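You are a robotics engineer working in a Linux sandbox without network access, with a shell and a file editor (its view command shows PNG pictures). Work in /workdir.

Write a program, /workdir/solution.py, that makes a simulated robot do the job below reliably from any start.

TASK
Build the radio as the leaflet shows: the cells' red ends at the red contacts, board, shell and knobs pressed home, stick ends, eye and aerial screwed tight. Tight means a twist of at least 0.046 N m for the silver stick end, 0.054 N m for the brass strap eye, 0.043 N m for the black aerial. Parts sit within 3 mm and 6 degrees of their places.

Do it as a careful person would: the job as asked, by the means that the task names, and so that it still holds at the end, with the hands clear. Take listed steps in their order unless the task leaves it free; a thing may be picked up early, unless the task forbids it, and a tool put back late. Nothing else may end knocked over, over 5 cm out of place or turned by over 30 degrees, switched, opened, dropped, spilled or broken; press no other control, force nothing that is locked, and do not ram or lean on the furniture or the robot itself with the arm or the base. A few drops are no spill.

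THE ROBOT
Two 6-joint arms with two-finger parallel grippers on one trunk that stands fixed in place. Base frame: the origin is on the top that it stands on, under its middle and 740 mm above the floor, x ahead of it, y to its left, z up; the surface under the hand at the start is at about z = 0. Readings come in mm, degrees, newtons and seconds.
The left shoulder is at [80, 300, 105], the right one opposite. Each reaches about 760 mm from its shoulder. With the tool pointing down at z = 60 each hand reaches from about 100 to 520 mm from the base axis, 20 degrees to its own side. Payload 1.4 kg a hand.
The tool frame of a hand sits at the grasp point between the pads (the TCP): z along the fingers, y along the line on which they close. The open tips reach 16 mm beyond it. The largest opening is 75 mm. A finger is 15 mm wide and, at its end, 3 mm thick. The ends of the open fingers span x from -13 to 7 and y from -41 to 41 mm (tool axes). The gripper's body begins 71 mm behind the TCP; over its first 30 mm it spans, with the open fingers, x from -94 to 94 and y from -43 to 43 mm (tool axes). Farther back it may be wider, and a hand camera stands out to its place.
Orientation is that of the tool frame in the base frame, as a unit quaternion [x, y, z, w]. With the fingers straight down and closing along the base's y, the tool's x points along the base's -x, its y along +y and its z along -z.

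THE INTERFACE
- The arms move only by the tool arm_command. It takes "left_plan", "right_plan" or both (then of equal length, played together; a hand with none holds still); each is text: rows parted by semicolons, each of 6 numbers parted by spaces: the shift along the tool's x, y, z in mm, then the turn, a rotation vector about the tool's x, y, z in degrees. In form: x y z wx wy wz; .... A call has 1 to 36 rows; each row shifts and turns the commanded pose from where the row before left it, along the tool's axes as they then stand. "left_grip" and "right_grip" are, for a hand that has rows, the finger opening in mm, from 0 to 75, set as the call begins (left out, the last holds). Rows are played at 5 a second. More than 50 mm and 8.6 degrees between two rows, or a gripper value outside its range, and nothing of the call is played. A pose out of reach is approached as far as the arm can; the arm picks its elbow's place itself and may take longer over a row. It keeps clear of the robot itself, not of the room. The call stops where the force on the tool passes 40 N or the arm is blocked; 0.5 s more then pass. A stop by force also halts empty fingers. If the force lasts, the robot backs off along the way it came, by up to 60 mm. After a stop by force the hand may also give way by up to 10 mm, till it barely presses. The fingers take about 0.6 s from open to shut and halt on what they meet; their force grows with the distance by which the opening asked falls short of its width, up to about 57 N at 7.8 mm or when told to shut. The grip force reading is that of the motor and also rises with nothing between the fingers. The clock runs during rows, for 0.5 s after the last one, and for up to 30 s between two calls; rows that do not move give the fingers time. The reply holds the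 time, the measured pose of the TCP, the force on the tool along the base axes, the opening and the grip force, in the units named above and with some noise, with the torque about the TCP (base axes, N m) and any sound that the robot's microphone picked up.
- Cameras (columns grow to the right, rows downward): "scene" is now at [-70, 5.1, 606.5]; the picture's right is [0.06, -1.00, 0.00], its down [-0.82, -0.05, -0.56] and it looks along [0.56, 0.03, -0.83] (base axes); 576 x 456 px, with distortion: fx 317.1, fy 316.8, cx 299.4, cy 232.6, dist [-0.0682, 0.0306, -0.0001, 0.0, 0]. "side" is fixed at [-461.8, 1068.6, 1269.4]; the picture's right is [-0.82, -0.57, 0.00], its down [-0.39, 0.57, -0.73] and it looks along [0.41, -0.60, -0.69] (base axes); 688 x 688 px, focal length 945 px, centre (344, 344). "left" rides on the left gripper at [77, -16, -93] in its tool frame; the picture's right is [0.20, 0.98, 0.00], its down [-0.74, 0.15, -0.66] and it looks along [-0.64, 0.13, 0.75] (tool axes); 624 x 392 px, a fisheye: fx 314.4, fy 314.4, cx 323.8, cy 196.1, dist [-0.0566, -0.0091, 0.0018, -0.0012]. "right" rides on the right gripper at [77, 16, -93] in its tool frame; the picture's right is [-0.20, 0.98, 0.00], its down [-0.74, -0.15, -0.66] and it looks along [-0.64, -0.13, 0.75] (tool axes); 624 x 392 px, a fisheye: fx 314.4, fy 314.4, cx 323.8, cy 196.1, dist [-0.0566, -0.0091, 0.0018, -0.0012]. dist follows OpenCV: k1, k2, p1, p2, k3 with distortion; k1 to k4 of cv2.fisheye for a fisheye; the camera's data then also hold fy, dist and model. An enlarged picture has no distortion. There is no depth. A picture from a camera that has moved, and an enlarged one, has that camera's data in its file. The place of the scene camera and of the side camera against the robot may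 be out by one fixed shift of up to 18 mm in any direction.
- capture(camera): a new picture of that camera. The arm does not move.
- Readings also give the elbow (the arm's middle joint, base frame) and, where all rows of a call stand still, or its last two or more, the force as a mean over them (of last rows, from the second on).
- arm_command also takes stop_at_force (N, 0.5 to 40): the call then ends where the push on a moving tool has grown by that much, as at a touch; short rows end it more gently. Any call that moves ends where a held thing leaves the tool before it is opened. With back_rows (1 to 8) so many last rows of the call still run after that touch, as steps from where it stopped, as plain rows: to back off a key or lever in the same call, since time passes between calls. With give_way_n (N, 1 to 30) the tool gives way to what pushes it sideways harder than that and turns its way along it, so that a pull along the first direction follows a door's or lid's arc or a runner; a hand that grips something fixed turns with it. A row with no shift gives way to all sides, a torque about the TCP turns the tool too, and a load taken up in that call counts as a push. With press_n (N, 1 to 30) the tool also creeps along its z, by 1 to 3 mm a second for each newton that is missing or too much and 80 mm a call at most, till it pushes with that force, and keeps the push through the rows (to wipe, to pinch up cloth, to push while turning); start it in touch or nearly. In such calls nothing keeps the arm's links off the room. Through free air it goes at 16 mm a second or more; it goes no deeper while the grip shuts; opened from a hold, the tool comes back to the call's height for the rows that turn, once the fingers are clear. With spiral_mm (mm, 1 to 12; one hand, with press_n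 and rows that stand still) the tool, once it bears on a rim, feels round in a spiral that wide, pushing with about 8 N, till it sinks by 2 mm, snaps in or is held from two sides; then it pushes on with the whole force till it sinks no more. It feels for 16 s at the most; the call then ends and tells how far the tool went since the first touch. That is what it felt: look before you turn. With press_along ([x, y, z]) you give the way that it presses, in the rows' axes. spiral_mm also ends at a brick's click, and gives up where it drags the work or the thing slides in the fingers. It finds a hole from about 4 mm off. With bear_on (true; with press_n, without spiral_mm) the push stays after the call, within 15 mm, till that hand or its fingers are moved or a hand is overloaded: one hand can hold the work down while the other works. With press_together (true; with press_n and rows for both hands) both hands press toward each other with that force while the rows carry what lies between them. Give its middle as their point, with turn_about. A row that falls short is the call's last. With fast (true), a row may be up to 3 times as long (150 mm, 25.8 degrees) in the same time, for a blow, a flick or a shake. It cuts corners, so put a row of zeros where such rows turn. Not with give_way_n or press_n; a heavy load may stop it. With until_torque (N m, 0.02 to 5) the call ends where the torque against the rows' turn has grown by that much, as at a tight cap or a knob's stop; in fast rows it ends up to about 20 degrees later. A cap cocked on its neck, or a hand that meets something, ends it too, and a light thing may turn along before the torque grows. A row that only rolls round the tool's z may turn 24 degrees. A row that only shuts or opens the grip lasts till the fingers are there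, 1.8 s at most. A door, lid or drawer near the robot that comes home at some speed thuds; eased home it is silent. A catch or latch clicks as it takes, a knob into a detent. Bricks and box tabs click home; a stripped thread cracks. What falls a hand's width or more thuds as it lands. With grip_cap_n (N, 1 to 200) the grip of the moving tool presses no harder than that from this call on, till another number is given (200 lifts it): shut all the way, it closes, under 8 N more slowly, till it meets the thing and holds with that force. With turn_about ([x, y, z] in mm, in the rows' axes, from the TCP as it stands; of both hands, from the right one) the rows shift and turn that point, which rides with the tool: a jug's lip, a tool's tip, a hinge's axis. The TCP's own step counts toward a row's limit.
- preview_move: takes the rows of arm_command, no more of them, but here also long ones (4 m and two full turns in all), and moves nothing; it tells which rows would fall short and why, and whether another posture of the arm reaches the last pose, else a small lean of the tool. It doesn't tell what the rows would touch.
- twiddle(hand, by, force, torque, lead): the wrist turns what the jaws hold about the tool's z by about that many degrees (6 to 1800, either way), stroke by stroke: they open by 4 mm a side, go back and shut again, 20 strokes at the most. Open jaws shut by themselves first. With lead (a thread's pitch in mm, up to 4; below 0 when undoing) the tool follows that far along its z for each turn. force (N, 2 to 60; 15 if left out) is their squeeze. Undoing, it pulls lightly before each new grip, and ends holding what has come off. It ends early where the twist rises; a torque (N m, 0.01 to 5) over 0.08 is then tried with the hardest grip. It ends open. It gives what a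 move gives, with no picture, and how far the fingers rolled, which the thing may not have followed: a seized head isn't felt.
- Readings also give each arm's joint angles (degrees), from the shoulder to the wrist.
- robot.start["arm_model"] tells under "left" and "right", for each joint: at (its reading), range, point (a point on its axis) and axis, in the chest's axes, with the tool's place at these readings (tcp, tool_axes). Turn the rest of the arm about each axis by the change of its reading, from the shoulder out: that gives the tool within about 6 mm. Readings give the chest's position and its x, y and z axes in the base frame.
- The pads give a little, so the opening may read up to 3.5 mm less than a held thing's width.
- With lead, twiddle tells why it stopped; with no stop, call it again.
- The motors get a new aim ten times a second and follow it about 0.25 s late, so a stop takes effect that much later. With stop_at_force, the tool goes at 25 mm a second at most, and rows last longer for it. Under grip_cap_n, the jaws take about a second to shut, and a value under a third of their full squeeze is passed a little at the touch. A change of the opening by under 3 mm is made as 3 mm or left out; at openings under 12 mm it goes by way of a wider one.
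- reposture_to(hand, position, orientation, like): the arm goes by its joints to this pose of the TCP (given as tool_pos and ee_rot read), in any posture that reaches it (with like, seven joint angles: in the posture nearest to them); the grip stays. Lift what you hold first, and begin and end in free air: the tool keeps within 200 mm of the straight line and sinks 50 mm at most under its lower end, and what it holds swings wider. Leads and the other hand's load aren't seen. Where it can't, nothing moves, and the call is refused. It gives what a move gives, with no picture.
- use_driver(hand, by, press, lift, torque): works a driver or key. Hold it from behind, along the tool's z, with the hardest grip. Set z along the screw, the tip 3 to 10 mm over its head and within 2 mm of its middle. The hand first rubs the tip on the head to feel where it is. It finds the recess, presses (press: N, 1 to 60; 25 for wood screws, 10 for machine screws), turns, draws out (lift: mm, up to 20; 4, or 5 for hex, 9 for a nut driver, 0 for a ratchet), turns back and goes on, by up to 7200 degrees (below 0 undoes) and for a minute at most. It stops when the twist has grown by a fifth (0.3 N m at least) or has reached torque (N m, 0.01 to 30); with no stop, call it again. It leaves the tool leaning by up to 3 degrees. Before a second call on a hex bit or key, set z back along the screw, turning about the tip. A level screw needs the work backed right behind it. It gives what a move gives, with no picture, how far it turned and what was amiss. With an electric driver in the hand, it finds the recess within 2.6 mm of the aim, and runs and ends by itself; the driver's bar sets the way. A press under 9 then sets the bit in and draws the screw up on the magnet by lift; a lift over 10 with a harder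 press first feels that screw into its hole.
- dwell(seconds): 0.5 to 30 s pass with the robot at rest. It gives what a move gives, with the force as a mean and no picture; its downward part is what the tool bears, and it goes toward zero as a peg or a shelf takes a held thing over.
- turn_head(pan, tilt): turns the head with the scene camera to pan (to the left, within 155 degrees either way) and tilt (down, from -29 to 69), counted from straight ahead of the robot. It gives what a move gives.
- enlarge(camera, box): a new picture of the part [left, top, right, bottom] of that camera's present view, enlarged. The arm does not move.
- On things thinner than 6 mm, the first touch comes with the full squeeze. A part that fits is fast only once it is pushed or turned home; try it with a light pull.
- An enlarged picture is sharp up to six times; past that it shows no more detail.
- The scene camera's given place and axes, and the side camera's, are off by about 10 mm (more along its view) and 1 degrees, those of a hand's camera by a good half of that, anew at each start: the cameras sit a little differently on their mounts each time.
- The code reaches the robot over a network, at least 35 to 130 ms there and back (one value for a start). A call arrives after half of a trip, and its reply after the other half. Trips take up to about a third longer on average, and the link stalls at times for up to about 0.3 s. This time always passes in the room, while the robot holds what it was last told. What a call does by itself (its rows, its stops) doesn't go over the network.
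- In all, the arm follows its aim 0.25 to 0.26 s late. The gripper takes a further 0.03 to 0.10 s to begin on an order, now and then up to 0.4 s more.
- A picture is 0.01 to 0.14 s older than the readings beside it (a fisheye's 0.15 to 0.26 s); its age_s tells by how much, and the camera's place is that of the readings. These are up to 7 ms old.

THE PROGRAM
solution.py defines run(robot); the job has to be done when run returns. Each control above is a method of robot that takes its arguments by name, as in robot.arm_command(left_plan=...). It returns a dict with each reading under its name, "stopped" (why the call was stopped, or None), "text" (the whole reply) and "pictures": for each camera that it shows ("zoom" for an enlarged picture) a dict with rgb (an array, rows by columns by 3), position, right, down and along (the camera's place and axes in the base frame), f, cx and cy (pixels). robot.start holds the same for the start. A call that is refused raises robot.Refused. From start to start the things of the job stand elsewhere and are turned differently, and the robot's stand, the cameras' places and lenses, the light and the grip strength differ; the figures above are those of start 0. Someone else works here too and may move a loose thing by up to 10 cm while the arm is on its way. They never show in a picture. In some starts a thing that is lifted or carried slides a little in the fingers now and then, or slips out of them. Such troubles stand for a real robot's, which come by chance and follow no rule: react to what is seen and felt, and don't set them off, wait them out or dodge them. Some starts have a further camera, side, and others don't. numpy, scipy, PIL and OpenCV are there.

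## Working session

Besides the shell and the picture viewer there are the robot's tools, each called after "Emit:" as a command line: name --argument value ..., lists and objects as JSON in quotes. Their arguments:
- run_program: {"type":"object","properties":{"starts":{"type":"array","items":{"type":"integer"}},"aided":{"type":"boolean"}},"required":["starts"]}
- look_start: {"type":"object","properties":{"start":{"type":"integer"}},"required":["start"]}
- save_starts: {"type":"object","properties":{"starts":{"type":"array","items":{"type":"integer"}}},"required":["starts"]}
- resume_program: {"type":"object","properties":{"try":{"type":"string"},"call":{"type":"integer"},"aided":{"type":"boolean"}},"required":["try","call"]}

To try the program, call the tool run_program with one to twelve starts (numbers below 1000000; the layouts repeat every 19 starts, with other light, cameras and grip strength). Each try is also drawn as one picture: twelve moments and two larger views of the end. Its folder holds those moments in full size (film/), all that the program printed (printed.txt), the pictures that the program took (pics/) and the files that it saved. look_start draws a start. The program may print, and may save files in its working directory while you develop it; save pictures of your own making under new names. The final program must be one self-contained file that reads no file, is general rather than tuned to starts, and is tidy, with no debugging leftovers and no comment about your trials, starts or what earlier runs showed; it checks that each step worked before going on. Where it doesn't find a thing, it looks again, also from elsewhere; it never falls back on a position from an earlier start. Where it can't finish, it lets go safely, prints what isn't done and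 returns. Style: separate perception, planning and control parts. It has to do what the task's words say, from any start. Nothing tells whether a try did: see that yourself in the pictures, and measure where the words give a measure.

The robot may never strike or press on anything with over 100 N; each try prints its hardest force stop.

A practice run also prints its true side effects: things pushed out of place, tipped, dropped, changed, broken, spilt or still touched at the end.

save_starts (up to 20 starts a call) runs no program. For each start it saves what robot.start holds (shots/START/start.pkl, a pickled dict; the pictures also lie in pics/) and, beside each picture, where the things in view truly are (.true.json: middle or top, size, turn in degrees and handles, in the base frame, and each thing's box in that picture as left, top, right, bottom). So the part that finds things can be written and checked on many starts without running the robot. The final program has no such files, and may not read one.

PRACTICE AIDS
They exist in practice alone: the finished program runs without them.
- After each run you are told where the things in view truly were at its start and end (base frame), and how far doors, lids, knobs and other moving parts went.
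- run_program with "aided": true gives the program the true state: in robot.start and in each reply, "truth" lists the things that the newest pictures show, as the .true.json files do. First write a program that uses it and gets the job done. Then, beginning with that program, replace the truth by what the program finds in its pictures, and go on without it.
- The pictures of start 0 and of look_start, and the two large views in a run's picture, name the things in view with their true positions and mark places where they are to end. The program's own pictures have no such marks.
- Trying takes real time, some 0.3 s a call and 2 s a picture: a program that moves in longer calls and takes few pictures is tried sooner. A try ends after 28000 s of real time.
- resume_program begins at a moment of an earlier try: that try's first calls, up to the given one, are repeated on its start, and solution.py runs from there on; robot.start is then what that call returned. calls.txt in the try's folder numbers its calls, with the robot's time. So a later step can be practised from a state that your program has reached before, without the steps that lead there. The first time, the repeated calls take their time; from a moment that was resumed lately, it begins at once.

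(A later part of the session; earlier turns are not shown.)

```bash
cd /workdir && cat src/k_plan.py
```

```text
# ======================================================================
# Planning: room for the hand
# ======================================================================

TIP = 16.0  # how far the fingertips reach past the TCP
# The finger, from its tip back: z, x of its slanted edge, thickness, level of the margin that it needs.
FINGER = [(16, -6, 3, 0), (12, -9, 3.7, 0), (7, -13, 4.5, 0), (1, -18, 5.5, 1), (-9, -27, 7.2, 1), (-19, -35, 11, 2),
          (-30, -45, 15, 2), (-41, -61, 19.5, 2), (-52, -78, 25, 2), (-62, -94, 30, 3)]
# For ever wider margins: the room wanted under the fingertips and under the rest, and the cost of lacking it.
CROWDING = [(1.2, 3.0, np.inf), (1.7, 5.0, 4.0), (2.2, 8.0, 2.0), (2.2, 11.0, 0.7)]
LEAST_JOINT_MARGIN = 3.5


@functools.lru_cache(maxsize=256)
def hand_points(arm, narrowest, widest):
    """Points on the hand, in the tool's frame, while it opens from one width to another, and their margin levels."""
    rows = []
    for z, back, thickness, level in FINGER:
        pitch = 4 + 4 * level + 4 * (level > 1)
        outer = widest / 2 + thickness
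        for x in np.linspace(back, 7, int(np.ceil((7 - back) / pitch)) + 1):
            for y in np.linspace(narrowest / 2 + 1, outer, int(np.ceil((outer - narrowest / 2 - 1) / pitch)) + 1):
                rows += [(x, y, z, level), (x, -y, z, level)]
    rows += [(x, y, z, 3) for x in np.linspace(-94, 10, 6) for y in (-43, -15, 15, 43) for z in (-71, -105)]
    rows += [(x, arm.sign * y, z, 3) for x, z in [(35, -100), (62, -90), (78, -80), (94, -95)] for y in (3, 29)]
    rows += [(-44 + x, y, -145, 4) for x, y, _ in 35 * circle(6)]
    rows = np.array(rows)
    return rows[:, :3], rows[:, 3].astype(int)


def crowding(heights, tools, points, levels):
    """For each pose of the tool, a cost for how near its points come to other things; infinite if they touch."""
    world = points @ tools[:, :3, :3].swapaxes(1, 2) + tools[:, None, :3, 3]
    cost = np.zeros(len(tools))
    suspects = np.arange(len(tools))
    for wider, (under_tips, under_rest, price) in reversed(list(enumerate(CROWDING))):
        room = world[suspects, :, 2] - heights.height(world[suspects], levels + wider)
        suspects = suspects[(room < np.where(levels == 0, under_tips, under_rest)).any(axis=1)]
        cost[suspects] += price
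    return cost


def distance_to_line(points, a, b):
    along = np.clip(((points - a) * (b - a)).sum(axis=-1) / ((b - a) ** 2).sum(axis=-1), 0, 1)
    return norm(points - a - along[..., None] * (b - a))


def room_to_itself(arm, q):
    """Roughly how far the hand and wrist stay from the robot's own base, upper arm and mast."""
    (shoulder, elbow, wrist, palm), _, T = arm.chain(q)
    balls = [((T @ np.r_[centre, 1])[..., :3], radius) for centre, radius in
             [((0, 0, 0), 12), ((-42, 0, -63), 64), ((80, 18 * arm.sign, -95), 14)]] + [(palm, 40), (wrist, 56)]
    body = [(arm.base, arm.base + 90 * Z, 72), (shoulder, elbow, 40), (0 * Z, 28 * Z, 68), (90 * Z, 600 * Z - 80 * X, 22)]
    return np.min([distance_to_line(centre, a, b) - radius - girth for centre, radius in balls for a, b, girth in body], axis=0)


def strain(arm, q):
    """A cost for postures near the ends of the joints' ranges or near the robot itself; infinite if past them."""
    cost = np.full(len(q), np.inf)
    margin = joint_margin(q)
    fine = margin > LEAST_JOINT_MARGIN
    room = room_to_itself(arm, q[fine])
    cost[fine] = ((np.maximum(12 - margin[fine], 0) / 6) ** 2 + (np.maximum(45 - q[fine, 2], 0) / 12) ** 2
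                  + np.where(room > 0, np.maximum(25 - room, 0) / 4, np.inf))
    return cost


def links_touch(arm, q, heights):
    """For each posture: does the elbow, forearm or wrist come too near to anything?"""
    (_, elbow, wrist, palm), _, _ = arm.chain(q)
    centres = np.stack([elbow, (elbow + wrist) / 2, wrist, palm], axis=1)
    points = centres[:, :, None] + 48 * circle(8) - 35 * Z
    return (points[..., 2] < heights.height(points, 5)).any(axis=(1, 2))


# ======================================================================
# Planning: grasps, and the legs by which a part gets to its seat
# ======================================================================

HOVER = 45.0       # the hand looks at a part from so far back
LIFT = 22.0        # a held part is lifted and lowered straight over this height
TAKE_GAP = 5.0     # room between each finger and the part before they close
RELEASE_GAP = 2.5  # the same after they have let go
LEAN = 10.0        # a steeply held part is set down leaning by so much, and settles
LEG_COST = 14.0


@dataclass(eq=False)
class Grasp:
    T: np.ndarray  # the tool's pose in the part's frame
    width: float
    slant: float   # the angle between the fingers and the part's own down
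    cost: float


@dataclass
class Leg:
    """One carry of a part, from where it lies to a place on the table or to its seat."""
    arm: Arm
    grasp: Grasp
    take: np.ndarray  # the tool's poses at both ends
    put: np.ndarray
    last: bool
    cost: float


@functools.lru_cache(maxsize=None)
def grasps_of(kind):
    upright = [(0, 1), (0, 0.6), (15, 0.7), (30, 0.4)]
    steep = [(slant, share) for slant in (45, 52, 135, 142) for share in (0, 0.4)]
    lying = [(90, 1), (90, 0.6), (72, 0.6), (108, 0.6)]
    ways = lying + steep + [(58, 0.3), (122, 0.3)] if kind is CELL else upright
    if kind is not CELL and len(kind.rests) > 1:
        ways = ways + steep + lying + [(180, 0.6)]
    grasps = []
    for hold, (slant, share) in itertools.product(kind.holds, ways):
        across = X if hold.closing is None else np.array(hold.closing)
        for side, way in itertools.product((1, -1) if kind.spins == 1 else (1,), (1, -1) if slant % 180 else (1,)):
            along = turn(way * slant * across) @ -Z
            R = np.c_[np.cross(side * across, along), side * across, along]
            T = pose(hold.centre + (share * hold.depth - TIP) * along, R)
            grasps.append(Grasp(T, hold.width, slant, 2.5 * (1 - share) + hold.width / 50))
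    return grasps


def twins(kind, T):
    """The poses that are the same as T to the fingers."""
    if kind.spins or abs(T[2, 2]) > 0.8:
        count = kind.spins or 24
        return [T @ pose(R=rot_z(360 * k / count)) for k in range(count)]
    level = T @ pose(R=rot_z(90 + heading(T[2, :3])))
    return [level, level @ pose(R=rot_z(180))]


def leaned(tools, grasps, kind):
    """The tool's poses for setting down, turned toward upright where they are steep."""
    tools = tools.copy()
    if kind is not AERIAL:
        for k in np.flatnonzero(tools[:, 2, 2] > -np.cos(np.radians(40))):
            tools[k] = tools[k] @ leaning_step(kind, grasps[k], np.sign(tools[k, 2, 0]))
            tools[k, 2, 3] += np.sin(np.radians(LEAN)) * grasps[k].width / 2
    return tools


@functools.lru_cache(maxsize=None)
def leaning_step(kind, grasp, way):
    middle = pose(apply(inverse(grasp.T), kind.middle))
    return middle @ pose(R=rot_y(-way * LEAN)) @ inverse(middle)


class Access:
    """What it costs each arm to take or put a part at each of some places with each grasp."""

    def __init__(self, kind, places, heights, purpose, barred, wanted=True):
        grasps = np.array(grasps_of(kind))
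        alike = [twins(kind, T) for T in places]
        owners = np.repeat(np.arange(len(places)), [len(group) for group in alike])
        tools = np.concatenate(alike)[:, None] @ np.array([grasp.T for grasp in grasps])
        steepest = {'take': 50, 'put': 60, 'seat': 21 if kind.fastening == 'set' else 17 if kind is AERIAL else 5}[purpose]
        twin, grasp = np.nonzero((tools[..., 2, 2] < -np.cos(np.radians(steepest))) & (np.abs(tools[..., 2, 1]) < 0.33) & wanted)
        tools = leaned(tools[twin, grasp], grasps[grasp], kind) if purpose == 'put' else tools[twin, grasp]
        self.costs = np.full((len(places), len(ARMS), len(grasps)), np.inf)
        self.tools = np.zeros(self.costs.shape + (4, 4))
        for a, arm in enumerate(ARMS):
            costs = self._costs(kind, arm, tools, grasps[grasp], heights, purpose, barred)
            order = np.argsort(-costs)
            self.costs[owners[twin[order]], a, grasp[order]] = costs[order]
            self.tools[owners[twin[order]], a, grasp[order]] = tools[order]

    @staticmethod
    def _costs(kind, arm, tools, grasps, heights, purpose, barred):
        q = arm.backward(tools)
        tilt = np.degrees(np.arccos(np.clip(-tools[:, 2, 2], -1, 1)))
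        costs = strain(arm, q) + (tilt / (6 if purpose == 'seat' else 25)) ** 2 + 8 * np.abs(tools[:, 2, 1])
        costs += (q[:, 5] / 100) ** 2 * (4 if purpose == 'seat' and kind.fastening == 'screw' else 0.5)
        rise = LIFT + (kind.entry if purpose == 'seat' else 0)
        for shift in (-HOVER * tools[:, :3, 2], rise * Z):
            costs += 0.5 * strain(arm, arm.backward(poses(tools[:, :3, 3] + shift, tools[:, :3, :3])))
        for other, T in barred:
            if other is arm:
                alike = np.einsum('nij,ij->n', tools[:, :3, :3], T[:3, :3]) > 1 + 2 * np.cos(np.radians(12))
                costs[alike & (norm(tools[:, :3, 3] - T[:3, 3]) < 12)] = np.inf
        costs[np.isnan(costs)] = np.inf
        costs[np.flatnonzero(costs < np.inf)[links_touch(arm, q[costs < np.inf], heights)]] = np.inf
        widths = np.array([grasp.width for grasp in grasps])
        raised = kind.spare * Z * (purpose == 'seat')
        for width in set(widths):
            chosen = np.flatnonzero((widths == width) & (costs < np.inf))
            points = hand_points(arm, width, width + 2 * (TAKE_GAP if purpose == 'take' else RELEASE_GAP))
            costs[chosen] += crowding(heights, poses(tools[chosen, :3, 3] + raised, tools[chosen, :3, :3]), *points)
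        return costs


def free_spots(kind, bench, heights, count=26):
    """Level, empty spots on the mat and the table before it, spread over where the hands work best."""
    spots = np.array([(x, y, 0) for x in range(130, 480, 10) for y in range(-340, 480, 10)], float)
    spots[:, 2] = heights.floor(spots)
    flat = norm((kind.corners - kind.middle)[:, :2]).max() if kind in (AERIAL, FRONT) else kind.radius
    around = spots[:, None] + np.vstack([r * circle(int(r / 2) + 6) for r in np.linspace(0, flat + 4, int(flat / 8) + 2)])
    level = (heights.floor(around) > spots[:, 2:] - 0.5).all(axis=1) & (spots[:, 2] < MAT_TOP + 0.5)
    spots = spots[level & (heights.height(around, 3) < spots[:, 2:] + 0.5).all(axis=1)]
    openness = (heights.height(spots[:, None] + np.vstack([r * circle(12) for r in (30, 60, 90)]), 4) < 15).mean(axis=1)
    reach = np.sort([np.abs(norm(spots - arm.base) - 310) for arm in ARMS], axis=0)
    merit = 3 * openness - reach[0] / 100 - np.minimum(reach[1], 200) / 150 + (spots[:, 2] > 0)
    chosen = []
    while len(chosen) < count and np.isfinite(merit).any():
        chosen.append(spots[merit.argmax()])
        merit[norm(spots - chosen[-1]) < 42] = -np.inf
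    return chosen


def resting_places(kind, T, spots):
    """Poses in which the part, now at pose T, could be set down on these spots."""
    natural = kind.rests[0]
    rests = [natural] if abs(T[2, :3] @ natural if kind is CELL else max(T[2, 2], 0)) > 0.8 or kind is CELL else kind.rests
    places = []
    for up in [up for up in rests if up[2] > -0.5 and (kind.spins or not up[1])]:
        period = 360 if up[2] < 0.5 else 360 / kind.spins if kind.spins else 20
        for yaw in np.arange(0, period, 20):
            R = rot_z(yaw) @ turn_onto(up, Z)
            low = ((kind.corners - kind.middle) @ R[2]).min()
            places += [pose(spot - low * Z - R @ kind.middle, R) for spot in spots]
    return places


def plan_leg(part, seat, bench, barred, near=None):
    """The first leg of the cheapest way to the seat, or None.

    barred lists (arm, tool pose) pairs to stay away from; near is such a pair for a hand that is already there.
    """
    kind, heights = part.kind, bench.heights(without=part)
    source = Access(kind, [part.T], heights, 'take', barred)
    goal = Access(kind, [seat], heights, 'seat', barred)
    grasp_costs = np.array([grasp.cost for grasp in grasps_of(kind)])
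    first = source.costs[0] + grasp_costs
    if not part.sure:
        first += 6 * (np.abs(source.tools[0, ..., :3, 2] @ part.T[:3, 2]) < 0.5)
    if near:
        turned = 3 - np.einsum('gij,ij->g', source.tools[0, ARMS.index(near[0]), :, :3, :3], near[1][:3, :3])
        first[ARMS.index(near[0])] -= 2.5 * (turned < 0.06) + 1

    def leg(a, g, put, last, cost):
        return Leg(ARMS[a], grasps_of(kind)[g], source.tools[0, a, g], put, last, cost) if cost < np.inf else None

    totals = first + goal.costs[0]
    a, g = np.unravel_index(totals.argmin(), totals.shape)
    best = leg(a, g, goal.tools[0, a, g], True, totals[a, g])
    if totals[a, g] < LEG_COST + 2 + first.min() + goal.costs.min() or first.min() == np.inf:
        return best
    places = resting_places(kind, part.T, free_spots(kind, bench, heights))
    if not places:
        return best
    takes = Access(kind, places, heights, 'take', barred).costs + grasp_costs
    puts = Access(kind, places, heights, 'put', barred)
    onward = goal.costs[0]
    for _ in range(3):
        from_place = LEG_COST + (takes + onward).min(axis=(1, 2))
        by_place = puts.costs + from_place[:, None, None]
        onward = np.minimum(goal.costs[0], by_place.min(axis=0))
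    totals = first + by_place
    place, a, g = np.unravel_index(totals.argmin(), totals.shape)
    if best is None or totals[place, a, g] < best.cost:
        return leg(a, g, puts.tools[place, a, g], False, totals[place, a, g])
    return best


# ======================================================================
# Planning: paths
# ======================================================================

def between(a, b, pitch=3.0):
    """Postures from a to b, evenly in the joints."""
    return np.linspace(a, b, int(np.abs(b - a).max() / pitch) + 2)


def straight(A, B, pitch=8.0):
    """Poses of the tool on the straight way from A to B."""
    step = step_between(A, B)
    count = int(max(norm(step[:3]) / pitch, norm(step[3:]) / 4)) + 1
    return np.array([stepped(A, step * k / count) for k in range(count + 1)])


def rising(arm, T, height):
    """Postures that take the tool straight up from T, tilting outward only as far as the arm's reach asks."""
    postures, tilts = [arm.backward(T)], np.arange(0, 70, 1.5)
    pitch_axis = rot_z(arm.sign * postures[0][0]) @ Y
    turns = np.array([turn(-tilt * pitch_axis) for tilt in tilts]) @ T[:3, :3]
    least = min(LEAST_JOINT_MARGIN, joint_margin(postures[0]) - 0.5)
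    for z in np.arange(T[2, 3] + 10, height + 10, 10):
        q = arm.backward(poses(np.tile([*T[:2, 3], z], (len(turns), 1)), turns))
        fine = np.flatnonzero((joint_margin(q) >= least) & (q[:, 2] > min(30, postures[0][2])))
        if not len(fine):
            break
        postures.append(q[fine[0]])
        turns = turns[fine[0]:]
    return np.array(postures)


def plan_route(arm, start, goal, heights, opening, load=None):
    """Stretches of postures from one pose of the tool to another, no higher than is needed; None if there is no way.

    load holds points of a held part, in the tool's frame.
    """
    points, levels = hand_points(arm, round(opening), round(opening))
    if load is not None:
        points, levels = np.vstack([points, load]), np.r_[levels, np.ones(len(load), int)]
    step = step_between(start, goal)
    short = norm(step[:3]) < 25 and norm(step[3:]) < 20
    best = (np.inf, None)
    for detour, height in itertools.product((False, True), (0, 70, 90, 110, 130, 155, 185, 220)):
        up, down = rising(arm, start, height), rising(arm, goal, height)[::-1]
        via = [np.r_[(up[-1][0] + down[0][0]) / 2, 0, 95, 65, 90, (up[-1][5] + down[0][5]) / 2]] * detour
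        stops = [up[-1], *via, down[0]]
        across = np.vstack([between(a, b, 1.5) for a, b in zip(stops, stops[1:])])
        everything = np.vstack([up, across, down])
        room = room_to_itself(arm, everything)
        if links_touch(arm, everything, heights).any() or room.min() < min(5, room[0] - 1, room[-1] - 1):
            continue
        tools = arm.forward(across)
        tools[:, 2, 3] -= 0 if short else 8
        cost = crowding(heights, tools, points, np.maximum(levels, 0 if short else 2)).max() + detour
        if cost < best[0]:
            best = (cost, [stretch for stretch in (up, across, down) if len(stretch) > 1])
        if cost <= (7 if short else detour):
            break
    return best[1]


def calibration_postures(arm, calibration, heights, count=300):
    """Clear postures of many kinds from which the hand's camera sees the whole back shell."""
    draws = np.random.default_rng(0).uniform([-30, -40, 45, 0, 45, -112], [110, 50, 140, 82, 135, 112], (60000, 6))
    tools = arm.forward(draws)
    sight = np.linalg.solve(tools, np.r_[calibration.radio[:3, 3], 1][:, None])[:, :3, 0] - calibration.mount(arm)[:3, 3]
    seen = ((unit(sight) @ unit([-0.3, -0.1 * arm.sign, 1]) > np.cos(np.radians(14))) & (norm(sight) > 210)
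            & ((tools[:, :3, :3] @ unit(sight)[..., None])[:, 2, 0] < -0.5) & (norm(sight) < 430) & (tools[:, 2, 3] > 135))
    q = draws[seen]
    q = q[(strain(arm, q) < 2) & ~links_touch(arm, q, heights)]
    points, levels = hand_points(arm, 75, 75)
    lowered = arm.forward(q) - 105 * np.outer(np.eye(4)[2], np.eye(4)[3])
    return q[crowding(heights, lowered, points, levels + 3) < np.inf][:count]
```

```bash
cd /workdir && cat src/m_rig.py src/n_skills.py src/o_job.py
```

```text
# ======================================================================
# Control: moves and pictures
# ======================================================================

class Setback(Exception):
    """A step went otherwise than planned."""


def plan_text(rows):
    return '; '.join(' '.join(f'{value:.3f}' for value in row) for row in rows)


def rows_along(start, path, pace):
    """Rows from the start through a dense path of poses, each at most pace mm long."""
    rows, last = [], start
    for T, following in zip(path, [*path[1:], None]):
        step = None if following is None else step_between(last, following)
        if step is None or norm(step[:3]) > pace or norm(step[3:]) > 8.3:
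            for U in straight(last, T, 45)[1:] if norm(step_between(last, T)[3:]) > 8.5 else [T]:
                rows.append(step_between(last, U))
                last = U
    return rows


def zoom_box(lens, camera, point, radius):
    """The part of a camera's plain picture that holds a ball around a point."""
    centre = apply(inverse(camera), point)
    pixel, half = lens.pixels(centre)[0], radius * lens.focal[0] / norm(centre)
    pixel = np.clip(pixel, half / 2, lens.size - half / 2)
    return [int(v) for v in np.r_[np.maximum(pixel - half, 0), np.minimum(pixel + half, lens.size)]]


class Rig:
    """The robot, with its latest readings and what is known of its errors."""

    def __init__(self, robot):
        self.robot, self.readings = robot, robot.start
        pictures = robot.start['pictures']
        self.hands = {arm: Hand(self, arm, Lens(pictures[arm.side])) for arm in ARMS}
        self.calibration = Calibration({arm: inverse(self.hands[arm].read_pose) @ camera_pose(pictures[arm.side])
                                        for arm in ARMS})
        self.scene_lens, self.scene_camera = Lens(pictures['scene']), camera_pose(pictures['scene'])

    def call(self, control, **arguments):
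        try:
            reply = getattr(self.robot, control)(**arguments)
        except self.robot.Refused as refusal:
            raise Setback(f'{control} was refused: {refusal}') from refusal
        if 'left_tool_pos' in reply:
            self.readings = reply
        return reply

    def scene_picture(self, point, radius):
        box = zoom_box(self.scene_lens, self.scene_camera, point, radius)
        return Picture(self.call('enlarge', camera='scene', box=box)['pictures']['zoom'], self.scene_camera)


class Hand:
    """One arm with its gripper and camera. All poses given to it are true ones, not readings."""

    def __init__(self, rig, arm, lens):
        self.rig, self.arm, self.lens = rig, arm, lens
        self.parked = False

    def reading(self, name):
        return self.rig.readings[f'{self.arm.side}_{name}']

    @property
    def read_pose(self):
        return pose(self.reading('tool_pos'), Rotation.from_quat(self.reading('ee_rot')).as_matrix())

    @property
    def joints(self):
        return self.rig.calibration.true_joints(self.arm, self.arm.backward(self.read_pose))

    @property
    def T(self):
        return self.arm.forward(self.joints)

    @property
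    def width(self):
        return self.reading('width')

    def picture(self, point, radius):
        """An enlarged picture of a ball around a point; it also notes the joint readings and the tool's pose."""
        calibration = self.rig.calibration
        box = zoom_box(self.lens, self.T @ calibration.mount(self.arm), point, radius)
        data = self.rig.call('enlarge', camera=self.arm.side, box=box)['pictures']['zoom']
        read = self.arm.backward(camera_pose(data) @ inverse(calibration.stated_mounts[self.arm]))
        camera = calibration.camera(self.arm, read)
        tool = camera @ inverse(calibration.mount(self.arm))
        picture = Picture(data, camera, [(finger_shape(round(2 * self.width) / 2), tool, -0.4)])
        picture.read, picture.tool = read, tool
        return picture

    def rows(self, stretches, pace):
        """Rows along stretches of postures, with a halt after each."""
        rows, last = [], self.read_pose
        for postures in stretches:
            if not np.isfinite(postures).all():
                raise Setback('a pose is out of reach')
            path = self.arm.forward(self.rig.calibration.read_joints(self.arm, postures))
            rows += rows_along(last, path, pace) + [np.zeros(6)]
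            last = path[-1]
        return rows

    def play(self, rows, opening=None, **options):
        self.parked = False
        if opening is not None:
            options[f'{self.arm.side}_grip'] = float(np.clip(opening, 0, 75))
        for first in range(0, len(rows), 36):
            reply = self.rig.call('arm_command', **{f'{self.arm.side}_plan': plan_text(rows[first:first + 36])}, **options)
            if reply['stopped'] or 'out of reach' in reply['text']:
                break
        return reply

    def follow(self, stretches, opening=None, pace=42.0):
        """A move through free air."""
        reply = self.play(self.rows(stretches, pace) + [np.zeros(6)], opening)
        miss = step_between(self.T, self.arm.forward(stretches[-1][-1]))
        if reply['stopped'] or norm(miss[:3]) > 15 or norm(miss[3:]) > 6:
            raise Setback(f'the {self.arm.side} arm stopped short: {reply["stopped"] or "out of reach"}')

    def line_to(self, T):
        return [self.arm.backward(straight(self.T, T, 2.0))]

    def go_straight(self, T, opening=None, pace=15.0):
        self.follow(self.line_to(T), opening, pace)

    def creep_to(self, T, stages=(), tolerance=0.35):
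        """Goes to T by way of stops so many mm short of it, at each of which the friction's lag is made up for."""
        way = unit(self.T[:3, 3] - T[:3, 3])
        for short in stages:
            if norm(self.T[:3, 3] - T[:3, 3]) > short + 2:
                self.go_straight(shifted(T, short * way))
        self.go_straight(T)
        for _ in range(2):
            miss = step_between(self.T, T)
            if norm(miss[:3]) > tolerance or norm(miss[3:]) > 0.5:
                self.go_straight(T)

    def feel_to(self, T, force):
        """Goes straight toward T until the tool is pushed back with this force. True if it met something."""
        return bool(self.play(self.rows(self.line_to(T), 2.5), stop_at_force=force)['stopped'])

    def press(self, force, seconds, **options):
        """Pushes straight down, from a touch or nearly."""
        return self.play([np.zeros(6)] * round(5 * seconds), press_n=force,
                         press_along=[float(v) for v in -self.T[2, :3]], **options)

    def grip(self, opening, **options):
        return self.play([np.zeros(6)], opening, **options)

    def falls_short(self, stretches):
        """Would the robot refuse part of this way, to keep clear of itself?"""
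        path = np.vstack(stretches)
        path = self.arm.forward(self.rig.calibration.read_joints(self.arm, path[np.linspace(0, len(path) - 1, 24).astype(int)]))
        rows = [step_between(A, B) for A, B in zip([self.read_pose, *path], path)]
        return 'fall short' in self.rig.call('preview_move', **{f'{self.arm.side}_plan': plan_text(rows)})['text']


# ======================================================================
# Control: skills
# ======================================================================

GRIP_FORCE = 30.0
SEEN = 0.33  # the least score at which a part counts as seen


@dataclass
class Load:
    """A part in a hand."""
    part: Part
    hand: Hand
    T: np.ndarray  # its pose in the tool's frame
    width: float   # the opening that the fingers read on it


class Builder:
    def __init__(self, robot):
        self.rig = Rig(robot)
        self.bench = None
        self.load = None
        self.barred = []

    # ---- getting about

    def park(self, hand):
        """Folds the arm back, out of the way of the other and of the scene camera."""
        if hand.parked:
            return
        swing = 0 if hand.arm.side == 'right' else -20
        ready, folded = np.array([swing, -5, 95, 62, 90, 0.0]), np.array([swing, -35, 95, 45, 90, 100.0])
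        stretches = [between(hand.joints, ready)]
        if self.bench:
            stretches = self.route(hand, hand.arm.forward(ready), hand.width)
        hand.follow(stretches[:-1] + [np.vstack([stretches[-1], between(ready, folded)])])
        hand.parked = True

    def call_out(self, arm):
        """The hand of this arm, with the other one parked."""
        for other in ARMS:
            if other is not arm:
                self.park(self.rig.hands[other])
        return self.rig.hands[arm]

    def route(self, hand, goal, opening):
        load = None
        if self.load:
            shape = self.load.part.kind.shape
            load = apply(self.load.T, np.vstack([shape.edges[::len(shape.edges) // 80 + 1, :3], shape.corners()[::4]]))
        stretches = plan_route(hand.arm, hand.T, goal, self.bench.heights(), opening, load)
        if stretches is None:
            raise Setback('there is no clear way')
        return stretches

    def travel(self, hand, goal, opening=None):
        hand.follow(self.route(hand, goal, hand.width if opening is None else opening), opening)

    # ---- getting to know the arms

    def find_bench(self):
        rig = self.rig
        guess = pose((290, 115, MAT_TOP), rot_z(-90))
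        picture = rig.scene_picture(guess[:3, 3], 330)
        fit = find_radio(picture, guess, 200, range(-24, 25, 6), 1.5)
        picture = rig.scene_picture(fit.T[:3, 3], 150)
        fit = find_radio(picture, fit.T, 15, (-2, 0, 2), 1.5)
        if fit.support < 0.5:
            raise Setback('the back shell is not in sight')
        self.scene_from_radio = inverse(fit.T) @ rig.scene_camera
        rig.calibration.rough_radio = pose(np.r_[fit.T[:2, 3], MAT_TOP], rot_z(heading(fit.T[:, 0])))
        self.bench = Bench(rig.calibration.radio)

    def calibrate(self, arm, views=8):
        hand, calibration, heights = self.call_out(arm), self.rig.calibration, self.bench.heights()
        postures = calibration_postures(arm, calibration, heights)
        slopes = calibration.slopes(arm, postures)
        hand.follow([between(hand.joints, np.array([10, -5, 95, 62, 90, 0.0]))])
        self.sight_fingers(hand)
        good = 0
        for _ in range(2 * views):
            worth = calibration.doubt(slopes) - np.abs(postures - hand.joints).max(axis=1) / 150
            k = worth.argmax()
            hand.follow(self.route(hand, arm.forward(postures[k]), 75))
            picture = hand.picture(calibration.radio[:3, 3], 135 if good else 170)
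            fit = find_radio(picture, calibration.radio, 45 if good < 3 else 15, (-5, -2.5, 0, 2.5, 5), 3 if good < 3 else 1)
            if fit.support > 0.55:
                calibration.add_view(arm, picture.read, picture.T, fit)
                good += 1
            postures, slopes = np.delete(postures, k, 0), np.delete(slopes, k, 0)
            if good == views:
                self.bench.radio = calibration.radio
                return
        raise Setback(f'the {arm.side} hand cannot make out the back shell')

    def sight_fingers(self, hand):
        calibration, pictures, openings = self.rig.calibration, [], []
        for opening in (24, 75):
            hand.grip(opening)
            hand.play([np.zeros(6)])
            picture = hand.picture(apply(hand.T, (-5, 0, -10)), 30 + opening / 2)
            picture.T = calibration.stated_mounts[hand.arm]
            pictures.append(picture)
            openings.append(round(2 * hand.width) / 2)
        for fit in find_fingers(pictures, openings):
            if fit.support > 0.5:
                calibration.add_view(hand.arm, None, pictures[0].T, fit)

    # ---- taking a part

    def look_at(self, hand, part, reach=12.0):
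        kind, centre = part.kind, apply(part.T, part.kind.middle)
        picture = hand.picture(centre, kind.radius + reach + 8)
        hiders = self.bench.hiders(picture, centre, kind.radius, without=part)
        ground = self.bench.heights(without=part)
        sighting = fit_resting(picture, kind, part.T, ground, hiders)
        if sighting.score < 0.65 or not part.sure:
            sighting = best_of(kind, [sighting, locate(picture, kind, centre, reach, ground, hiders)])
        if sighting.score < SEEN:
            part.T = None
            raise Setback(f'the {kind.name} is not where it was')
        part.T, part.sure = sighting.T, True

    def line_up(self, part, seat):
        """Brings a hand over the part, looking and planning until both agree. Returns the leg to make."""
        near = None
        for _ in range(8):
            leg = plan_leg(part, self.bench.seat_pose(part.kind, seat), self.bench, self.barred, near)
            if leg is None:
                raise Setback(f'no hand can get the {part.kind.name} to its seat')
            hand, hover = self.call_out(leg.arm), stepped(leg.take, np.r_[0, 0, -HOVER, 0, 0, 0])
            miss = step_between(hand.T, hover)
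            if near and norm(miss[:3]) < 7 and norm(miss[3:]) < 9:
                return leg
            self.travel(hand, hover, min(75, leg.grasp.width + 24))
            self.look_at(hand, part)
            near = leg.arm, leg.take
        raise Setback(f'the hand does not come to rest over the {part.kind.name}')

    def take(self, part, leg):
        hand, width = self.rig.hands[leg.arm], leg.grasp.width
        hand.go_straight(stepped(leg.take, np.r_[0, 0, 8 - HOVER, 0, 0, 0]), width + 2 * TAKE_GAP)
        hand.creep_to(leg.take, stages=(10,))
        planned, actual = inverse(leg.take) @ part.T, inverse(hand.T) @ part.T
        hand.grip(0, grip_cap_n=GRIP_FORCE)
        if not width - 4.5 < hand.width < width + 1.5:
            hand.grip(width + 2 * TAKE_GAP)
            hand.go_straight(stepped(hand.T, np.r_[0, 0, -HOVER, 0, 0, 0]))
            raise Setback(f'the fingers did not close on the {part.kind.name}')
        self.load = Load(part, hand, shifted(planned, (actual - planned)[:3, 3] * (1, 0, 1)), hand.width)
        part.T = None
        hand.go_straight(shifted(hand.T, LIFT * Z))

    def look_at_load(self, radius=0.0):
        """Measures how the part lies in the fingers. Returns the picture."""
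        load, kind = self.load, self.load.part.kind
        if load.hand.width < load.width - 3:
            self.load = None
            raise Setback(f'the {kind.name} has slipped out')
        picture = load.hand.picture(apply(load.hand.T @ load.T, kind.middle), max(kind.radius + 8, radius))
        sighting = fit_held(picture, kind, picture.tool @ load.T, picture.tool, picture.hiders)
        if sighting.score > SEEN:
            load.T = inverse(picture.tool) @ sighting.T
        return picture

    def tool_for(self, T, like):
        """The tool's pose that brings the load to pose T, turned as near as can be like the other pose."""
        return nearest_twin(self.load.part.kind.spins, T, like @ self.load.T) @ inverse(self.load.T)

    def let_go(self, width):
        hand, part = self.load.hand, self.load.part
        part.T = hand.T @ self.load.T
        hand.grip(width + 2 * RELEASE_GAP)
        self.load = None

    # ---- putting it down

    def set_down(self, leg):
        hand, part = self.load.hand, self.load.part
        self.travel(hand, shifted(leg.put, LIFT * Z))
        self.look_at_load()
        points = underside(part.kind.shape, leg.put @ self.load.T)
        drop = (points[:, 2] - self.bench.heights().floor(points)).min()
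        hand.creep_to(shifted(leg.put, (0.3 - drop) * Z), stages=(5,), tolerance=0.7)
        self.let_go(leg.grasp.width)
        hand.go_straight(stepped(hand.T, np.r_[0, 0, -HOVER, 0, 0, 0]), leg.grasp.width + 2 * TAKE_GAP)
        part.T = come_to_rest(part.kind, part.T, self.bench.heights(without=part))

    def sight_radio(self, picture, point):
        """The radio's pose as this picture shows it around a point."""
        bench, hiders = self.bench, list(picture.hiders)
        if self.load:
            hiders.append((self.load.part.kind.shape, picture.tool @ self.load.T, -0.3))
        shape = Shape(1.5).add(BACK)
        for part in bench.placed():
            if part.seat is not None:
                shape.add(part.kind.shape, inverse(bench.radio) @ part.T)
        anchor = pose(apply(inverse(bench.radio), point))
        T = bench.radio @ anchor
        fit = fit_shape([picture], Shape(1.2).add(shape, inverse(anchor)), T, belief(T, (1.5, 1.5, 0.7), 0.25, 0.4),
                        [hiders], (3, 1.5, 0.8))
        return fit.T @ inverse(anchor) if fit.support > 0.4 and fit.length > 60 else bench.radio

    def aim(self, leg, seat):
        """Brings the load to just over its guides. Returns the tool's pose at which it would be home."""
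        hand, kind = self.load.hand, self.load.part.kind
        home = self.tool_for(self.bench.seat_pose(kind, seat), leg.put)
        self.travel(hand, shifted(home, (kind.entry + LIFT) * Z))
        for height in (7, 1.5):
            picture = self.look_at_load(55)
            radio = self.sight_radio(picture, self.bench.seat_pose(kind, seat)[:3, 3])
            home = self.tool_for(radio @ kind.seats[seat], leg.put)
            hand.creep_to(shifted(home, (kind.entry + height) * Z), stages=(5,) * (height > 2), tolerance=0.6 if height > 2 else 0.3)
        return home

    def insert(self, leg, seat):
        hand, part, kind = self.load.hand, self.load.part, self.load.part.kind
        home = self.aim(leg, seat)
        hand.feel_to(shifted(home, (kind.spare - 1) * Z), 10)
        if kind.fastening != 'set' and not kind.spare:
            hand.press(25 if kind.fastening == 'press' else 5, 2)
        if kind.fastening == 'screw':
            self.rig.call('twiddle', hand=hand.arm.side, by=1080, force=20, torque=0.07, lead=0.8)
        self.let_go(leg.grasp.width)
        part.T, part.seat = nearest_twin(kind.symmetry, self.bench.seat_pose(kind, seat), part.T), seat
        hand.go_straight(stepped(hand.T, np.r_[0, 0, -HOVER, 0, 0, 0]))
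        self.check(hand, part)

    def check(self, hand, part):
        kind = part.kind
        picture = hand.picture(apply(part.T, kind.middle), max(kind.radius + 8, 50))
        hiders = self.bench.hiders(picture, apply(part.T, kind.middle), kind.radius, without=part)
        seat, part.seat = part.seat, None
        radio = self.sight_radio(picture, part.T[:3, 3])
        part.seat = seat
        T = radio @ inverse(self.bench.radio) @ part.T
        fit = fit_shape([picture], kind.shape, T, belief(T, (0.3, 0.3, 4), 1.5, 1), [hiders], (5, 2.5, 1))
        return step_between(T, fit.T), fit.support


# ======================================================================
# The job
# ======================================================================

def build_in(builder, kind, seat):
    part = [p for p in builder.bench.parts if p.kind is kind and p.seat is None][0]
    for _ in range(5):
        leg = builder.line_up(part, seat)
        builder.take(part, leg)
        if leg.last:
            return builder.insert(leg, seat)
        builder.set_down(leg)


def run(robot):
    builder = Builder(robot)
    for hand in builder.rig.hands.values():
        builder.park(hand)
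    builder.find_bench()
    for arm in ARMS:
        builder.calibrate(arm)
    builder.survey()
    for kind in LEAFLET_ORDER:
        for seat in range(len(kind.seats)):
            build_in(builder, kind, seat)
```

```bash
cd /workdir && cat dev/harness.py dev/hooks.py dev/build.py dev/aid.py dev/x1.py dev/lib.py dev/show.py
```

```text
# ---------------- development harness ----------------
import pickle, time, os, traceback
np.set_printoptions(precision=2, suppress=True, linewidth=200)
TRACE = open('trace.txt', 'w'); STATE = dict(n=0, pics=0, t0=time.time(), depth=0, builder=None, truth=None, t=0)
def note(*a):
    print(f'[{STATE["n"]:4d} {STATE["t"]:6.1f}]' + ' ' * STATE['depth'], *a, file=TRACE, flush=True)
SKIP = ('t:', 'left_', 'right_', 'chest', 'head pan', 'left joints allow', 'right joints allow')
class Spy:
    def __init__(s, r): s.r = r; s.start = r.start; s.Refused = r.Refused; STATE['truth'] = r.start.get('truth')
    def __getattr__(s, name):
        def f(**k):
            STATE['n'] += 1
            try: r = getattr(s.r, name)(**k)
            except s.r.Refused as e: note('REFUSED', name, e); raise
            STATE['t'] = r.get('t', STATE['t'])
            if r.get('truth'): STATE['truth'] = r['truth']
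            if name in ('enlarge', 'capture'): STATE['data'] = r['pictures']; return r
            h = k.get('hand') or ('left' if 'left_plan' in k else 'right')
            extra = ' | '.join(l for l in r['text'].split('\n') if not l.startswith(SKIP))
            opts = {a: (round(v, 1) if isinstance(v, float) else v) for a, v in k.items() if not a.endswith('plan') and a != 'press_along'}
            if name == 'preview_move' or h + '_tool_pos' not in r: note(' .', name, extra); return r
            b = STATE['builder']; p = pose(r[h + '_tool_pos'], Rotation.from_quat(r[h + '_ee_rot']).as_matrix()); arm = ARMS[h == 'right']
            T = arm.forward(b.rig.calibration.true_joints(arm, arm.backward(p))) if b else p
            note(' .', h[0], name[:7], k.get(h + '_plan', ';').count(';') + 1, opts or '', T[:3, 3], 'F', r[h + '_force'], 'w', r[h + '_width'], r[h + '_gripper_force'], r['stopped'] or '', extra)
            return r
        return f
def shot(pic, items, text, hiders=()):
    STATE['pics'] += 1; im = np.clip(255 * (pic.rgb / 255.) ** (1 / 1.3), 0, 255).astype(np.uint8)
    for k, (sh, T) in enumerate(items):
        for p in Outline(pic, sh, T, hiders, limit=2000).pixels:
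            cv2.circle(im, tuple(np.round(p * 16).astype(int)), 9, [(255, 0, 255), (0, 255, 255), (255, 255, 0)][k % 3], -1, cv2.LINE_AA, 4)
    for c, w in (((0, 0, 0), 4), ((255, 255, 0), 1)): cv2.putText(im, f'{STATE["n"]} {text}', (3, 20), 0, .7, c, w)
    os.makedirs('look', exist_ok=True); cv2.imwrite(f'look/{STATE["n"]:04d}_{STATE["pics"]:03d}.jpg', im[..., ::-1])
def keep(tag, pic, **more):
    os.makedirs('keep', exist_ok=True)
    d = dict(tag=tag, jpg=cv2.imencode('.jpg', pic.rgb, [1, 97])[1], f=pic.f, centre=pic.centre, T=pic.T, tool=getattr(pic, 'tool', None), read=getattr(pic, 'read', None), truth=STATE['truth'], n=STATE['n'], **more)
    b = STATE['builder']
    if b and b.bench: d.update(radio=b.bench.radio, parts=[(p.kind.name, p.T, p.seat) for p in b.bench.parts], widths=[h.width for h in b.rig.hands.values()])
    pickle.dump(d, open(f'keep/{STATE["n"]:04d}_{tag}.pkl', 'wb'))
def after(owner, name):
    def deco(g):
        f = owner[name] if isinstance(owner, dict) else getattr(owner, name)
        def w(*a, **k):
            r = f(*a, **k); g(r, *a, **k); return r
        owner.__setitem__(name, w) if isinstance(owner, dict) else setattr(owner, name, w)
    return deco
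def traced(cls, name):
    f = getattr(cls, name)
    def w(s, *a, **k):
        note(name, *[x.kind.name if isinstance(x, Part) else x.name if isinstance(x, Kind) else x for x in a if isinstance(x, (Part, Kind, int))]); STATE['depth'] += 1
        try: return f(s, *a, **k)
        except Setback as e: note('SETBACK', name, e); raise
        finally: STATE['depth'] -= 1
    setattr(cls, name, w)
def off_truth(kind, T):
    c = apply(T, kind.middle); d = [c - t['centre'] for t in STATE['truth'] or [] if kind.name in t['name']]
    return min(d, key=norm).round(1) if d else None
G = globals()
exec(HOOKS)
_run = run
def run(robot):
    _init = Builder.__init__
    def init(s, r): _init(s, r); STATE['builder'] = s
    Builder.__init__ = init
    try: (G.get('dev_run') or _run)(Spy(robot))
    except Exception: note(traceback.format_exc()); print(traceback.format_exc()[-700:])
    print('real', round(time.time() - STATE['t0']), 'cpu', round(time.process_time()))
for _n in ('park','find_bench','calibrate','line_up','take','set_down','insert','aim','survey','press_home','screw','recover'):
    if hasattr(Builder,_n): traced(Builder,_n)
@after(G,'find_radio')
def _(r,pic,guess,*a): note('radio fit',round(r.support,2),step_between(guess,r.T)); shot(pic,[(BACK,r.T)],f'radio {r.support:.2f}',pic.hiders); keep('radio',pic,fit=(r.T,r.support,r.information))
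@after(G,'find_fingers')
def _(r,pics,ws):
    for f,p,w in zip(r,pics,ws): note('fingers',w,round(f.support,2),step_between(np.eye(4),f.T)); shot(p,[(finger_shape(w),f.T)],f'fingers {f.support:.2f}'); keep(f'fingers{int(w)}',p,fit=(f.T,f.support,f.information),w=w)
@after(Builder,'calibrate')
def _(r,b,arm,*a):
    c=b.rig.calibration; note('cal',c._of(arm).ravel(),'radio',c.radio[:3,3],round(heading(c.radio[:,0]),2))
    note('resid',np.array([step_between(c._expected(a,rd),seen) for a,rd,seen,_,_ in c.views if a is arm and rd is not None]).std(0))
    pickle.dump(dict(mounts=[c.stated_mounts[a] for a in ARMS],rough=c.rough_radio,values=c.values,views=[(ARMS.index(v[0]),)+v[1:4] for v in c.views],scene=b.scene_from_radio),open('cal.pkl','wb'))
_pic=Hand.picture
def _p(s,*a):
    STATE['pic']=_pic(s,*a); return STATE['pic']
Hand.picture=_p
_look=Builder.look_at
def _l(b,hand,part,*a):
    T0=part.T
    try: return _look(b,hand,part,*a)
    finally:
        pic=STATE['pic']; K=part.kind; keep('look',pic,kind=K.name,T0=T0,T1=part.T)
        if part.T is None: shot(pic,[(K.shape,T0)],'LOST',pic.hiders)
        else:
            f=fit_shape([pic],K.shape,part.T,belief(part.T,.01,.01),[pic.hiders],(1,)); s=judge(pic,K,f,pic.hiders).score
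            note('saw',K.name,round(s,2),apply(part.T,K.middle).round(1),'up',part.T[2,:3],'vs truth',off_truth(K,part.T)); shot(pic,[(K.shape,part.T)],f'look {s:.2f}',pic.hiders)
Builder.look_at=_l
@after(G,'fit_held')
def _(r,pic,K,T,tool,hiders):
    note('held',K.name,round(r.score,2),'moved',tool[:3,:3].T@(apply(r.T,K.middle)-apply(T,K.middle)),step_between(T,r.T)[3:],'vs truth',off_truth(K,r.T)); shot(pic,[(K.shape,r.T)],f'held {r.score:.2f}',hiders); keep('held',pic,kind=K.name,T0=T,T1=r.T)
@after(Builder,'sight_radio')
def _(r,b,pic,point):
    note('radio seen off by',apply(r@inverse(b.bench.radio),point)-point,step_between(b.bench.radio,r)[3:]); STATE['radio']=r
@after(Builder,'check')
def _(r,b,hand,part):
    note('check',part.kind.name,r,'seat vs truth',off_truth(part.kind,part.T)); pic=STATE['pic']; T=STATE['radio']@inverse(b.bench.radio)@part.T
    shot(pic,[(part.kind.shape,T)],'check',pic.hiders); keep('check',pic,kind=part.kind.name,T1=T)
@after(G,'plan_leg')
def _(r,part,*a):
    note('leg',r and f'{r.arm.side} slant {r.grasp.slant} last {r.last} cost {r.cost:.1f} take {r.take[:3,3].round()} put {r.put[:3,3].round()} q {r.arm.backward(r.take).round()}')
import sys,glob
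s=''.join(open(f).read() for f in sorted(glob.glob('/workdir/src/*.py')))
if sys.argv[1]!='final':
    hooks=''.join(open(f'/workdir/dev/{f}.py').read()+'\n' for f in ['truth']+sys.argv[2:]+['hooks'])
    s+='\nHOOKS = '+repr(hooks)+'\n'+open('/workdir/dev/harness.py').read()
open('/workdir/solution.py','w').write(s); compile(s,'solution.py','exec'); print(s.count('\n'),'lines')
def _survey(b):
    for h in b.rig.hands.values(): b.park(h)
    b.rig.call('capture',camera='scene'); t=bench_from_truth(STATE['truth']); note('true radio',t.radio[:3,3],'est',b.bench.radio[:3,3])
    for p,q in zip(b.bench.parts,t.parts):
        if p.seat is None: p.T=q.T; p.sure=False
Builder.survey=_survey
def dev_run(robot):
    b=Builder(robot)
    for hand in b.rig.hands.values(): b.park(hand)
    b.find_bench()
    for arm in ARMS: b.calibrate(arm)
    b.survey()
    build_in(b,BOARD,0)
import glob,sys,os
sys.path.insert(0,'/workdir/dev')
for _f in sorted(glob.glob('/workdir/src/*.py')): exec(compile(open(_f).read(),_f,'exec'))
from show import load,tile
np.set_printoptions(precision=2,suppress=True,linewidth=170)
def overlay(pic,items,gain=1.4,up=1,hiders=()):
    im=np.clip(255*(pic.rgb/255.)**(1/gain),0,255).astype(np.uint8)
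    if up!=1: im=cv2.resize(im,None,fx=up,fy=up,interpolation=cv2.INTER_CUBIC)
    for k,(sh,T) in enumerate(items):
        o=Outline(pic,sh,T,hiders,limit=9000)
        for p in o.pixels: cv2.circle(im,tuple(np.round(((p+.5)*up-.5)*16).astype(int)),10,[(255,0,255),(0,255,255),(255,255,0),(255,0,0)][k%4],-1,cv2.LINE_AA,4)
    return im
def rectify(pic,T,z,half=(100,90),res=8,centre=(0,0)):
    u=np.arange(-half[0]*res,half[0]*res)/res+centre[0]; v=-np.arange(-half[1]*res,half[1]*res)/res+centre[1]
    U,V=np.meshgrid(u,v); px=pic.project(apply(T,np.stack([U,V,U*0+z],-1)))
    return pic.sample(pic.rgb,px)
def grid(im,half,res,centre=(0,0),step=10,gain=1.5):
    im=np.clip(255*(im/255.)**(1/gain),0,255).astype(np.uint8); o=im.copy()
    for a in range(-200,201,step):
        x=int((a-centre[0]+half[0])*res); y=int((half[1]-a+centre[1])*res)
        cv2.line(o,(x,0),(x,9999),(255,255,0),1); cv2.line(o,(0,y),(9999,y),(255,255,0),1)
    o=cv2.addWeighted(im,.75,o,.25,0)
    for a in range(-200,201,step):
        x=int((a-centre[0]+half[0])*res); y=int((half[1]-a+centre[1])*res)
        cv2.putText(o,str(a),(x+1,12),0,.4,(255,255,255)); cv2.putText(o,str(a),(1,y-2),0,.4,(255,255,255))
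    return o
def bundle(pics,poses,model,p,free,hiders=None,group=None,reaches=(2,1.5,1,.7,.5),sig=1.0,prior=None,verbose=True,args=None,priors=None,exp=None):
    """joint fit of shape parameters and one pose per picture"""
    p=dict(p); p0=dict(p); poses=list(poses); n=len(free); exp=exp or list(poses); args=args or [()]*len(pics); group=group or list(range(len(pics)))
    for reach in reaches:
        M={a:(model(p,*a),[model({**p,k:p[k]+1e-3},*a) for k in free]) for a in set(args)}
        outs=[]; S=[]
        for i,pic in enumerate(pics):
            sh,pert=M[args[i]]; T=poses[group[i]]; o=Outline(pic,sh,T,hiders[i] if hiders else (),limit=3000).search(reach); eye=apply(inverse(T),pic.eye); outs.append(o)
            base=sh.edges_from(eye)[0]; D=[]
            for q in pert:
                e=q.edges_from(eye)[0]; D.append((e-base)[o.chosen]/1e-3 if e.shape==base.shape else 0*o.points)
            S.append(np.array(D))
        dp=np.zeros(n); P0=[o.points.copy() for o in outs]
        for spread in reach*np.array([.5,.35,.25,.2,.15,.15]):
            N=n+6*len(poses); H=np.zeros((N,N)); g=np.zeros(N)
            H[:n,:n]=np.eye(n)/sig**2; g[:n]=-(np.array([p[k]-p0[k] for k in free])+dp)/sig**2
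            for i,o in enumerate(outs):
                Si=S[i]; o.points=P0[i]+np.tensordot(dp,Si,1); i=group[i]; m,J=o.misses(poses[i]); v=o.votes(m,spread); v/=v.sum(1,keepdims=True)+.25; v*=(o.spacing/5/o.blur(max(spread/2,.12))**2)[:,None]
                JJ=np.c_[np.einsum('knj,nj->nk',Si,J[:,:3]),J]; ix=np.r_[np.arange(n),n+6*i+np.arange(6)]
                H[np.ix_(ix,ix)]+=(JJ.T*v.sum(1))@JJ; g[ix]+=JJ.T@(v*m).sum(1)
                Pr=(priors[i] if priors else belief(exp[i],*(prior or (8,4))))/group.count(i); H[np.ix_(ix[n:],ix[n:])]+=Pr; g[ix[n:]]-=Pr@step_between(exp[i],poses[i])
            d=np.linalg.solve(H,g); dp+=d[:n]; poses=[stepped(T,d[n+6*i:n+6*i+6]) for i,T in enumerate(poses)]
        for k,v in zip(free,dp): p[k]+=v
    sd=np.sqrt(np.diag(np.linalg.inv(H)))[:n]
    if verbose:
        print('  '.join(f'{k}={p[k]:.2f}({s:.2f})' for k,s in zip(free,sd)))
        print('support',np.array([o.votes(o.misses(T)[0],.25).max(1).mean() for o,T in zip(outs,[poses[g] for g in group])]))
    return p,poses
def kind_named(name): return [k for k in LEAFLET_ORDER if k.name in name][0]
def crop(pic,items,size=300,gain=1.4,pad=.58,centre=None,r=None,hiders=()):
    if centre is None:
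        px=pic.project(apply(items[0][1],items[0][0].corners())); c=(px.min(0)+px.max(0))/2; r=np.ptp(px,axis=0).max()*pad
    else: c=pic.project(centre); r=r*pic.scale(centre)
    k=size/2/r; im=np.clip(255*(pic.rgb/255.)**(1/gain),0,255).astype(np.uint8)
    out=cv2.warpAffine(im,np.array([[k,0,size/2-k*c[0]],[0,k,size/2-k*c[1]]]),(size,size),flags=cv2.INTER_CUBIC)
    for j,(sh,T) in enumerate(items):
        o=Outline(pic,sh,T,hiders,limit=9000)
        for p in (o.pixels-c)*k+size/2: cv2.circle(out,tuple(np.round(p*16).astype(int)),7,[(255,0,255),(0,255,255),(255,255,0)][j%3],-1,cv2.LINE_AA,4)
    return out
def label(im,text):
    for i,t in enumerate(text.split('\n')): cv2.putText(im,t,(2,12+13*i),0,.42,(0,0,0),3); cv2.putText(im,t,(2,12+13*i),0,.42,(255,255,0))
    return im
import pickle,cv2,numpy as np,sys,glob
def folder(run,start=None): return glob.glob(f'/workdir/runs/{int(run):03d}_start{"*" if start is None else start}')[0]
def load(run,start=None):
    return {e['tag']:e for e in pickle.load(open(folder(run,start)+'/log.pkl','rb'))}
def tile(ims,cols,out='/workdir/tmp/a.png',size=None,gain=1.0):
    ims=[np.clip(255*(i/255.)**(1/gain),0,255).astype(np.uint8) for i in ims]
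    if size: ims=[cv2.resize(i,None,fx=size/max(i.shape[:2]),fy=size/max(i.shape[:2]),interpolation=cv2.INTER_AREA) for i in ims]
    H=max(i.shape[0] for i in ims); W=max(i.shape[1] for i in ims); rows=-(-len(ims)//cols)
    o=np.zeros((rows*H,cols*W,3),np.uint8)
    for k,i in enumerate(ims): o[k//cols*H:k//cols*H+i.shape[0],k%cols*W:k%cols*W+i.shape[1]]=i
    cv2.imwrite(out,o[...,::-1])
```

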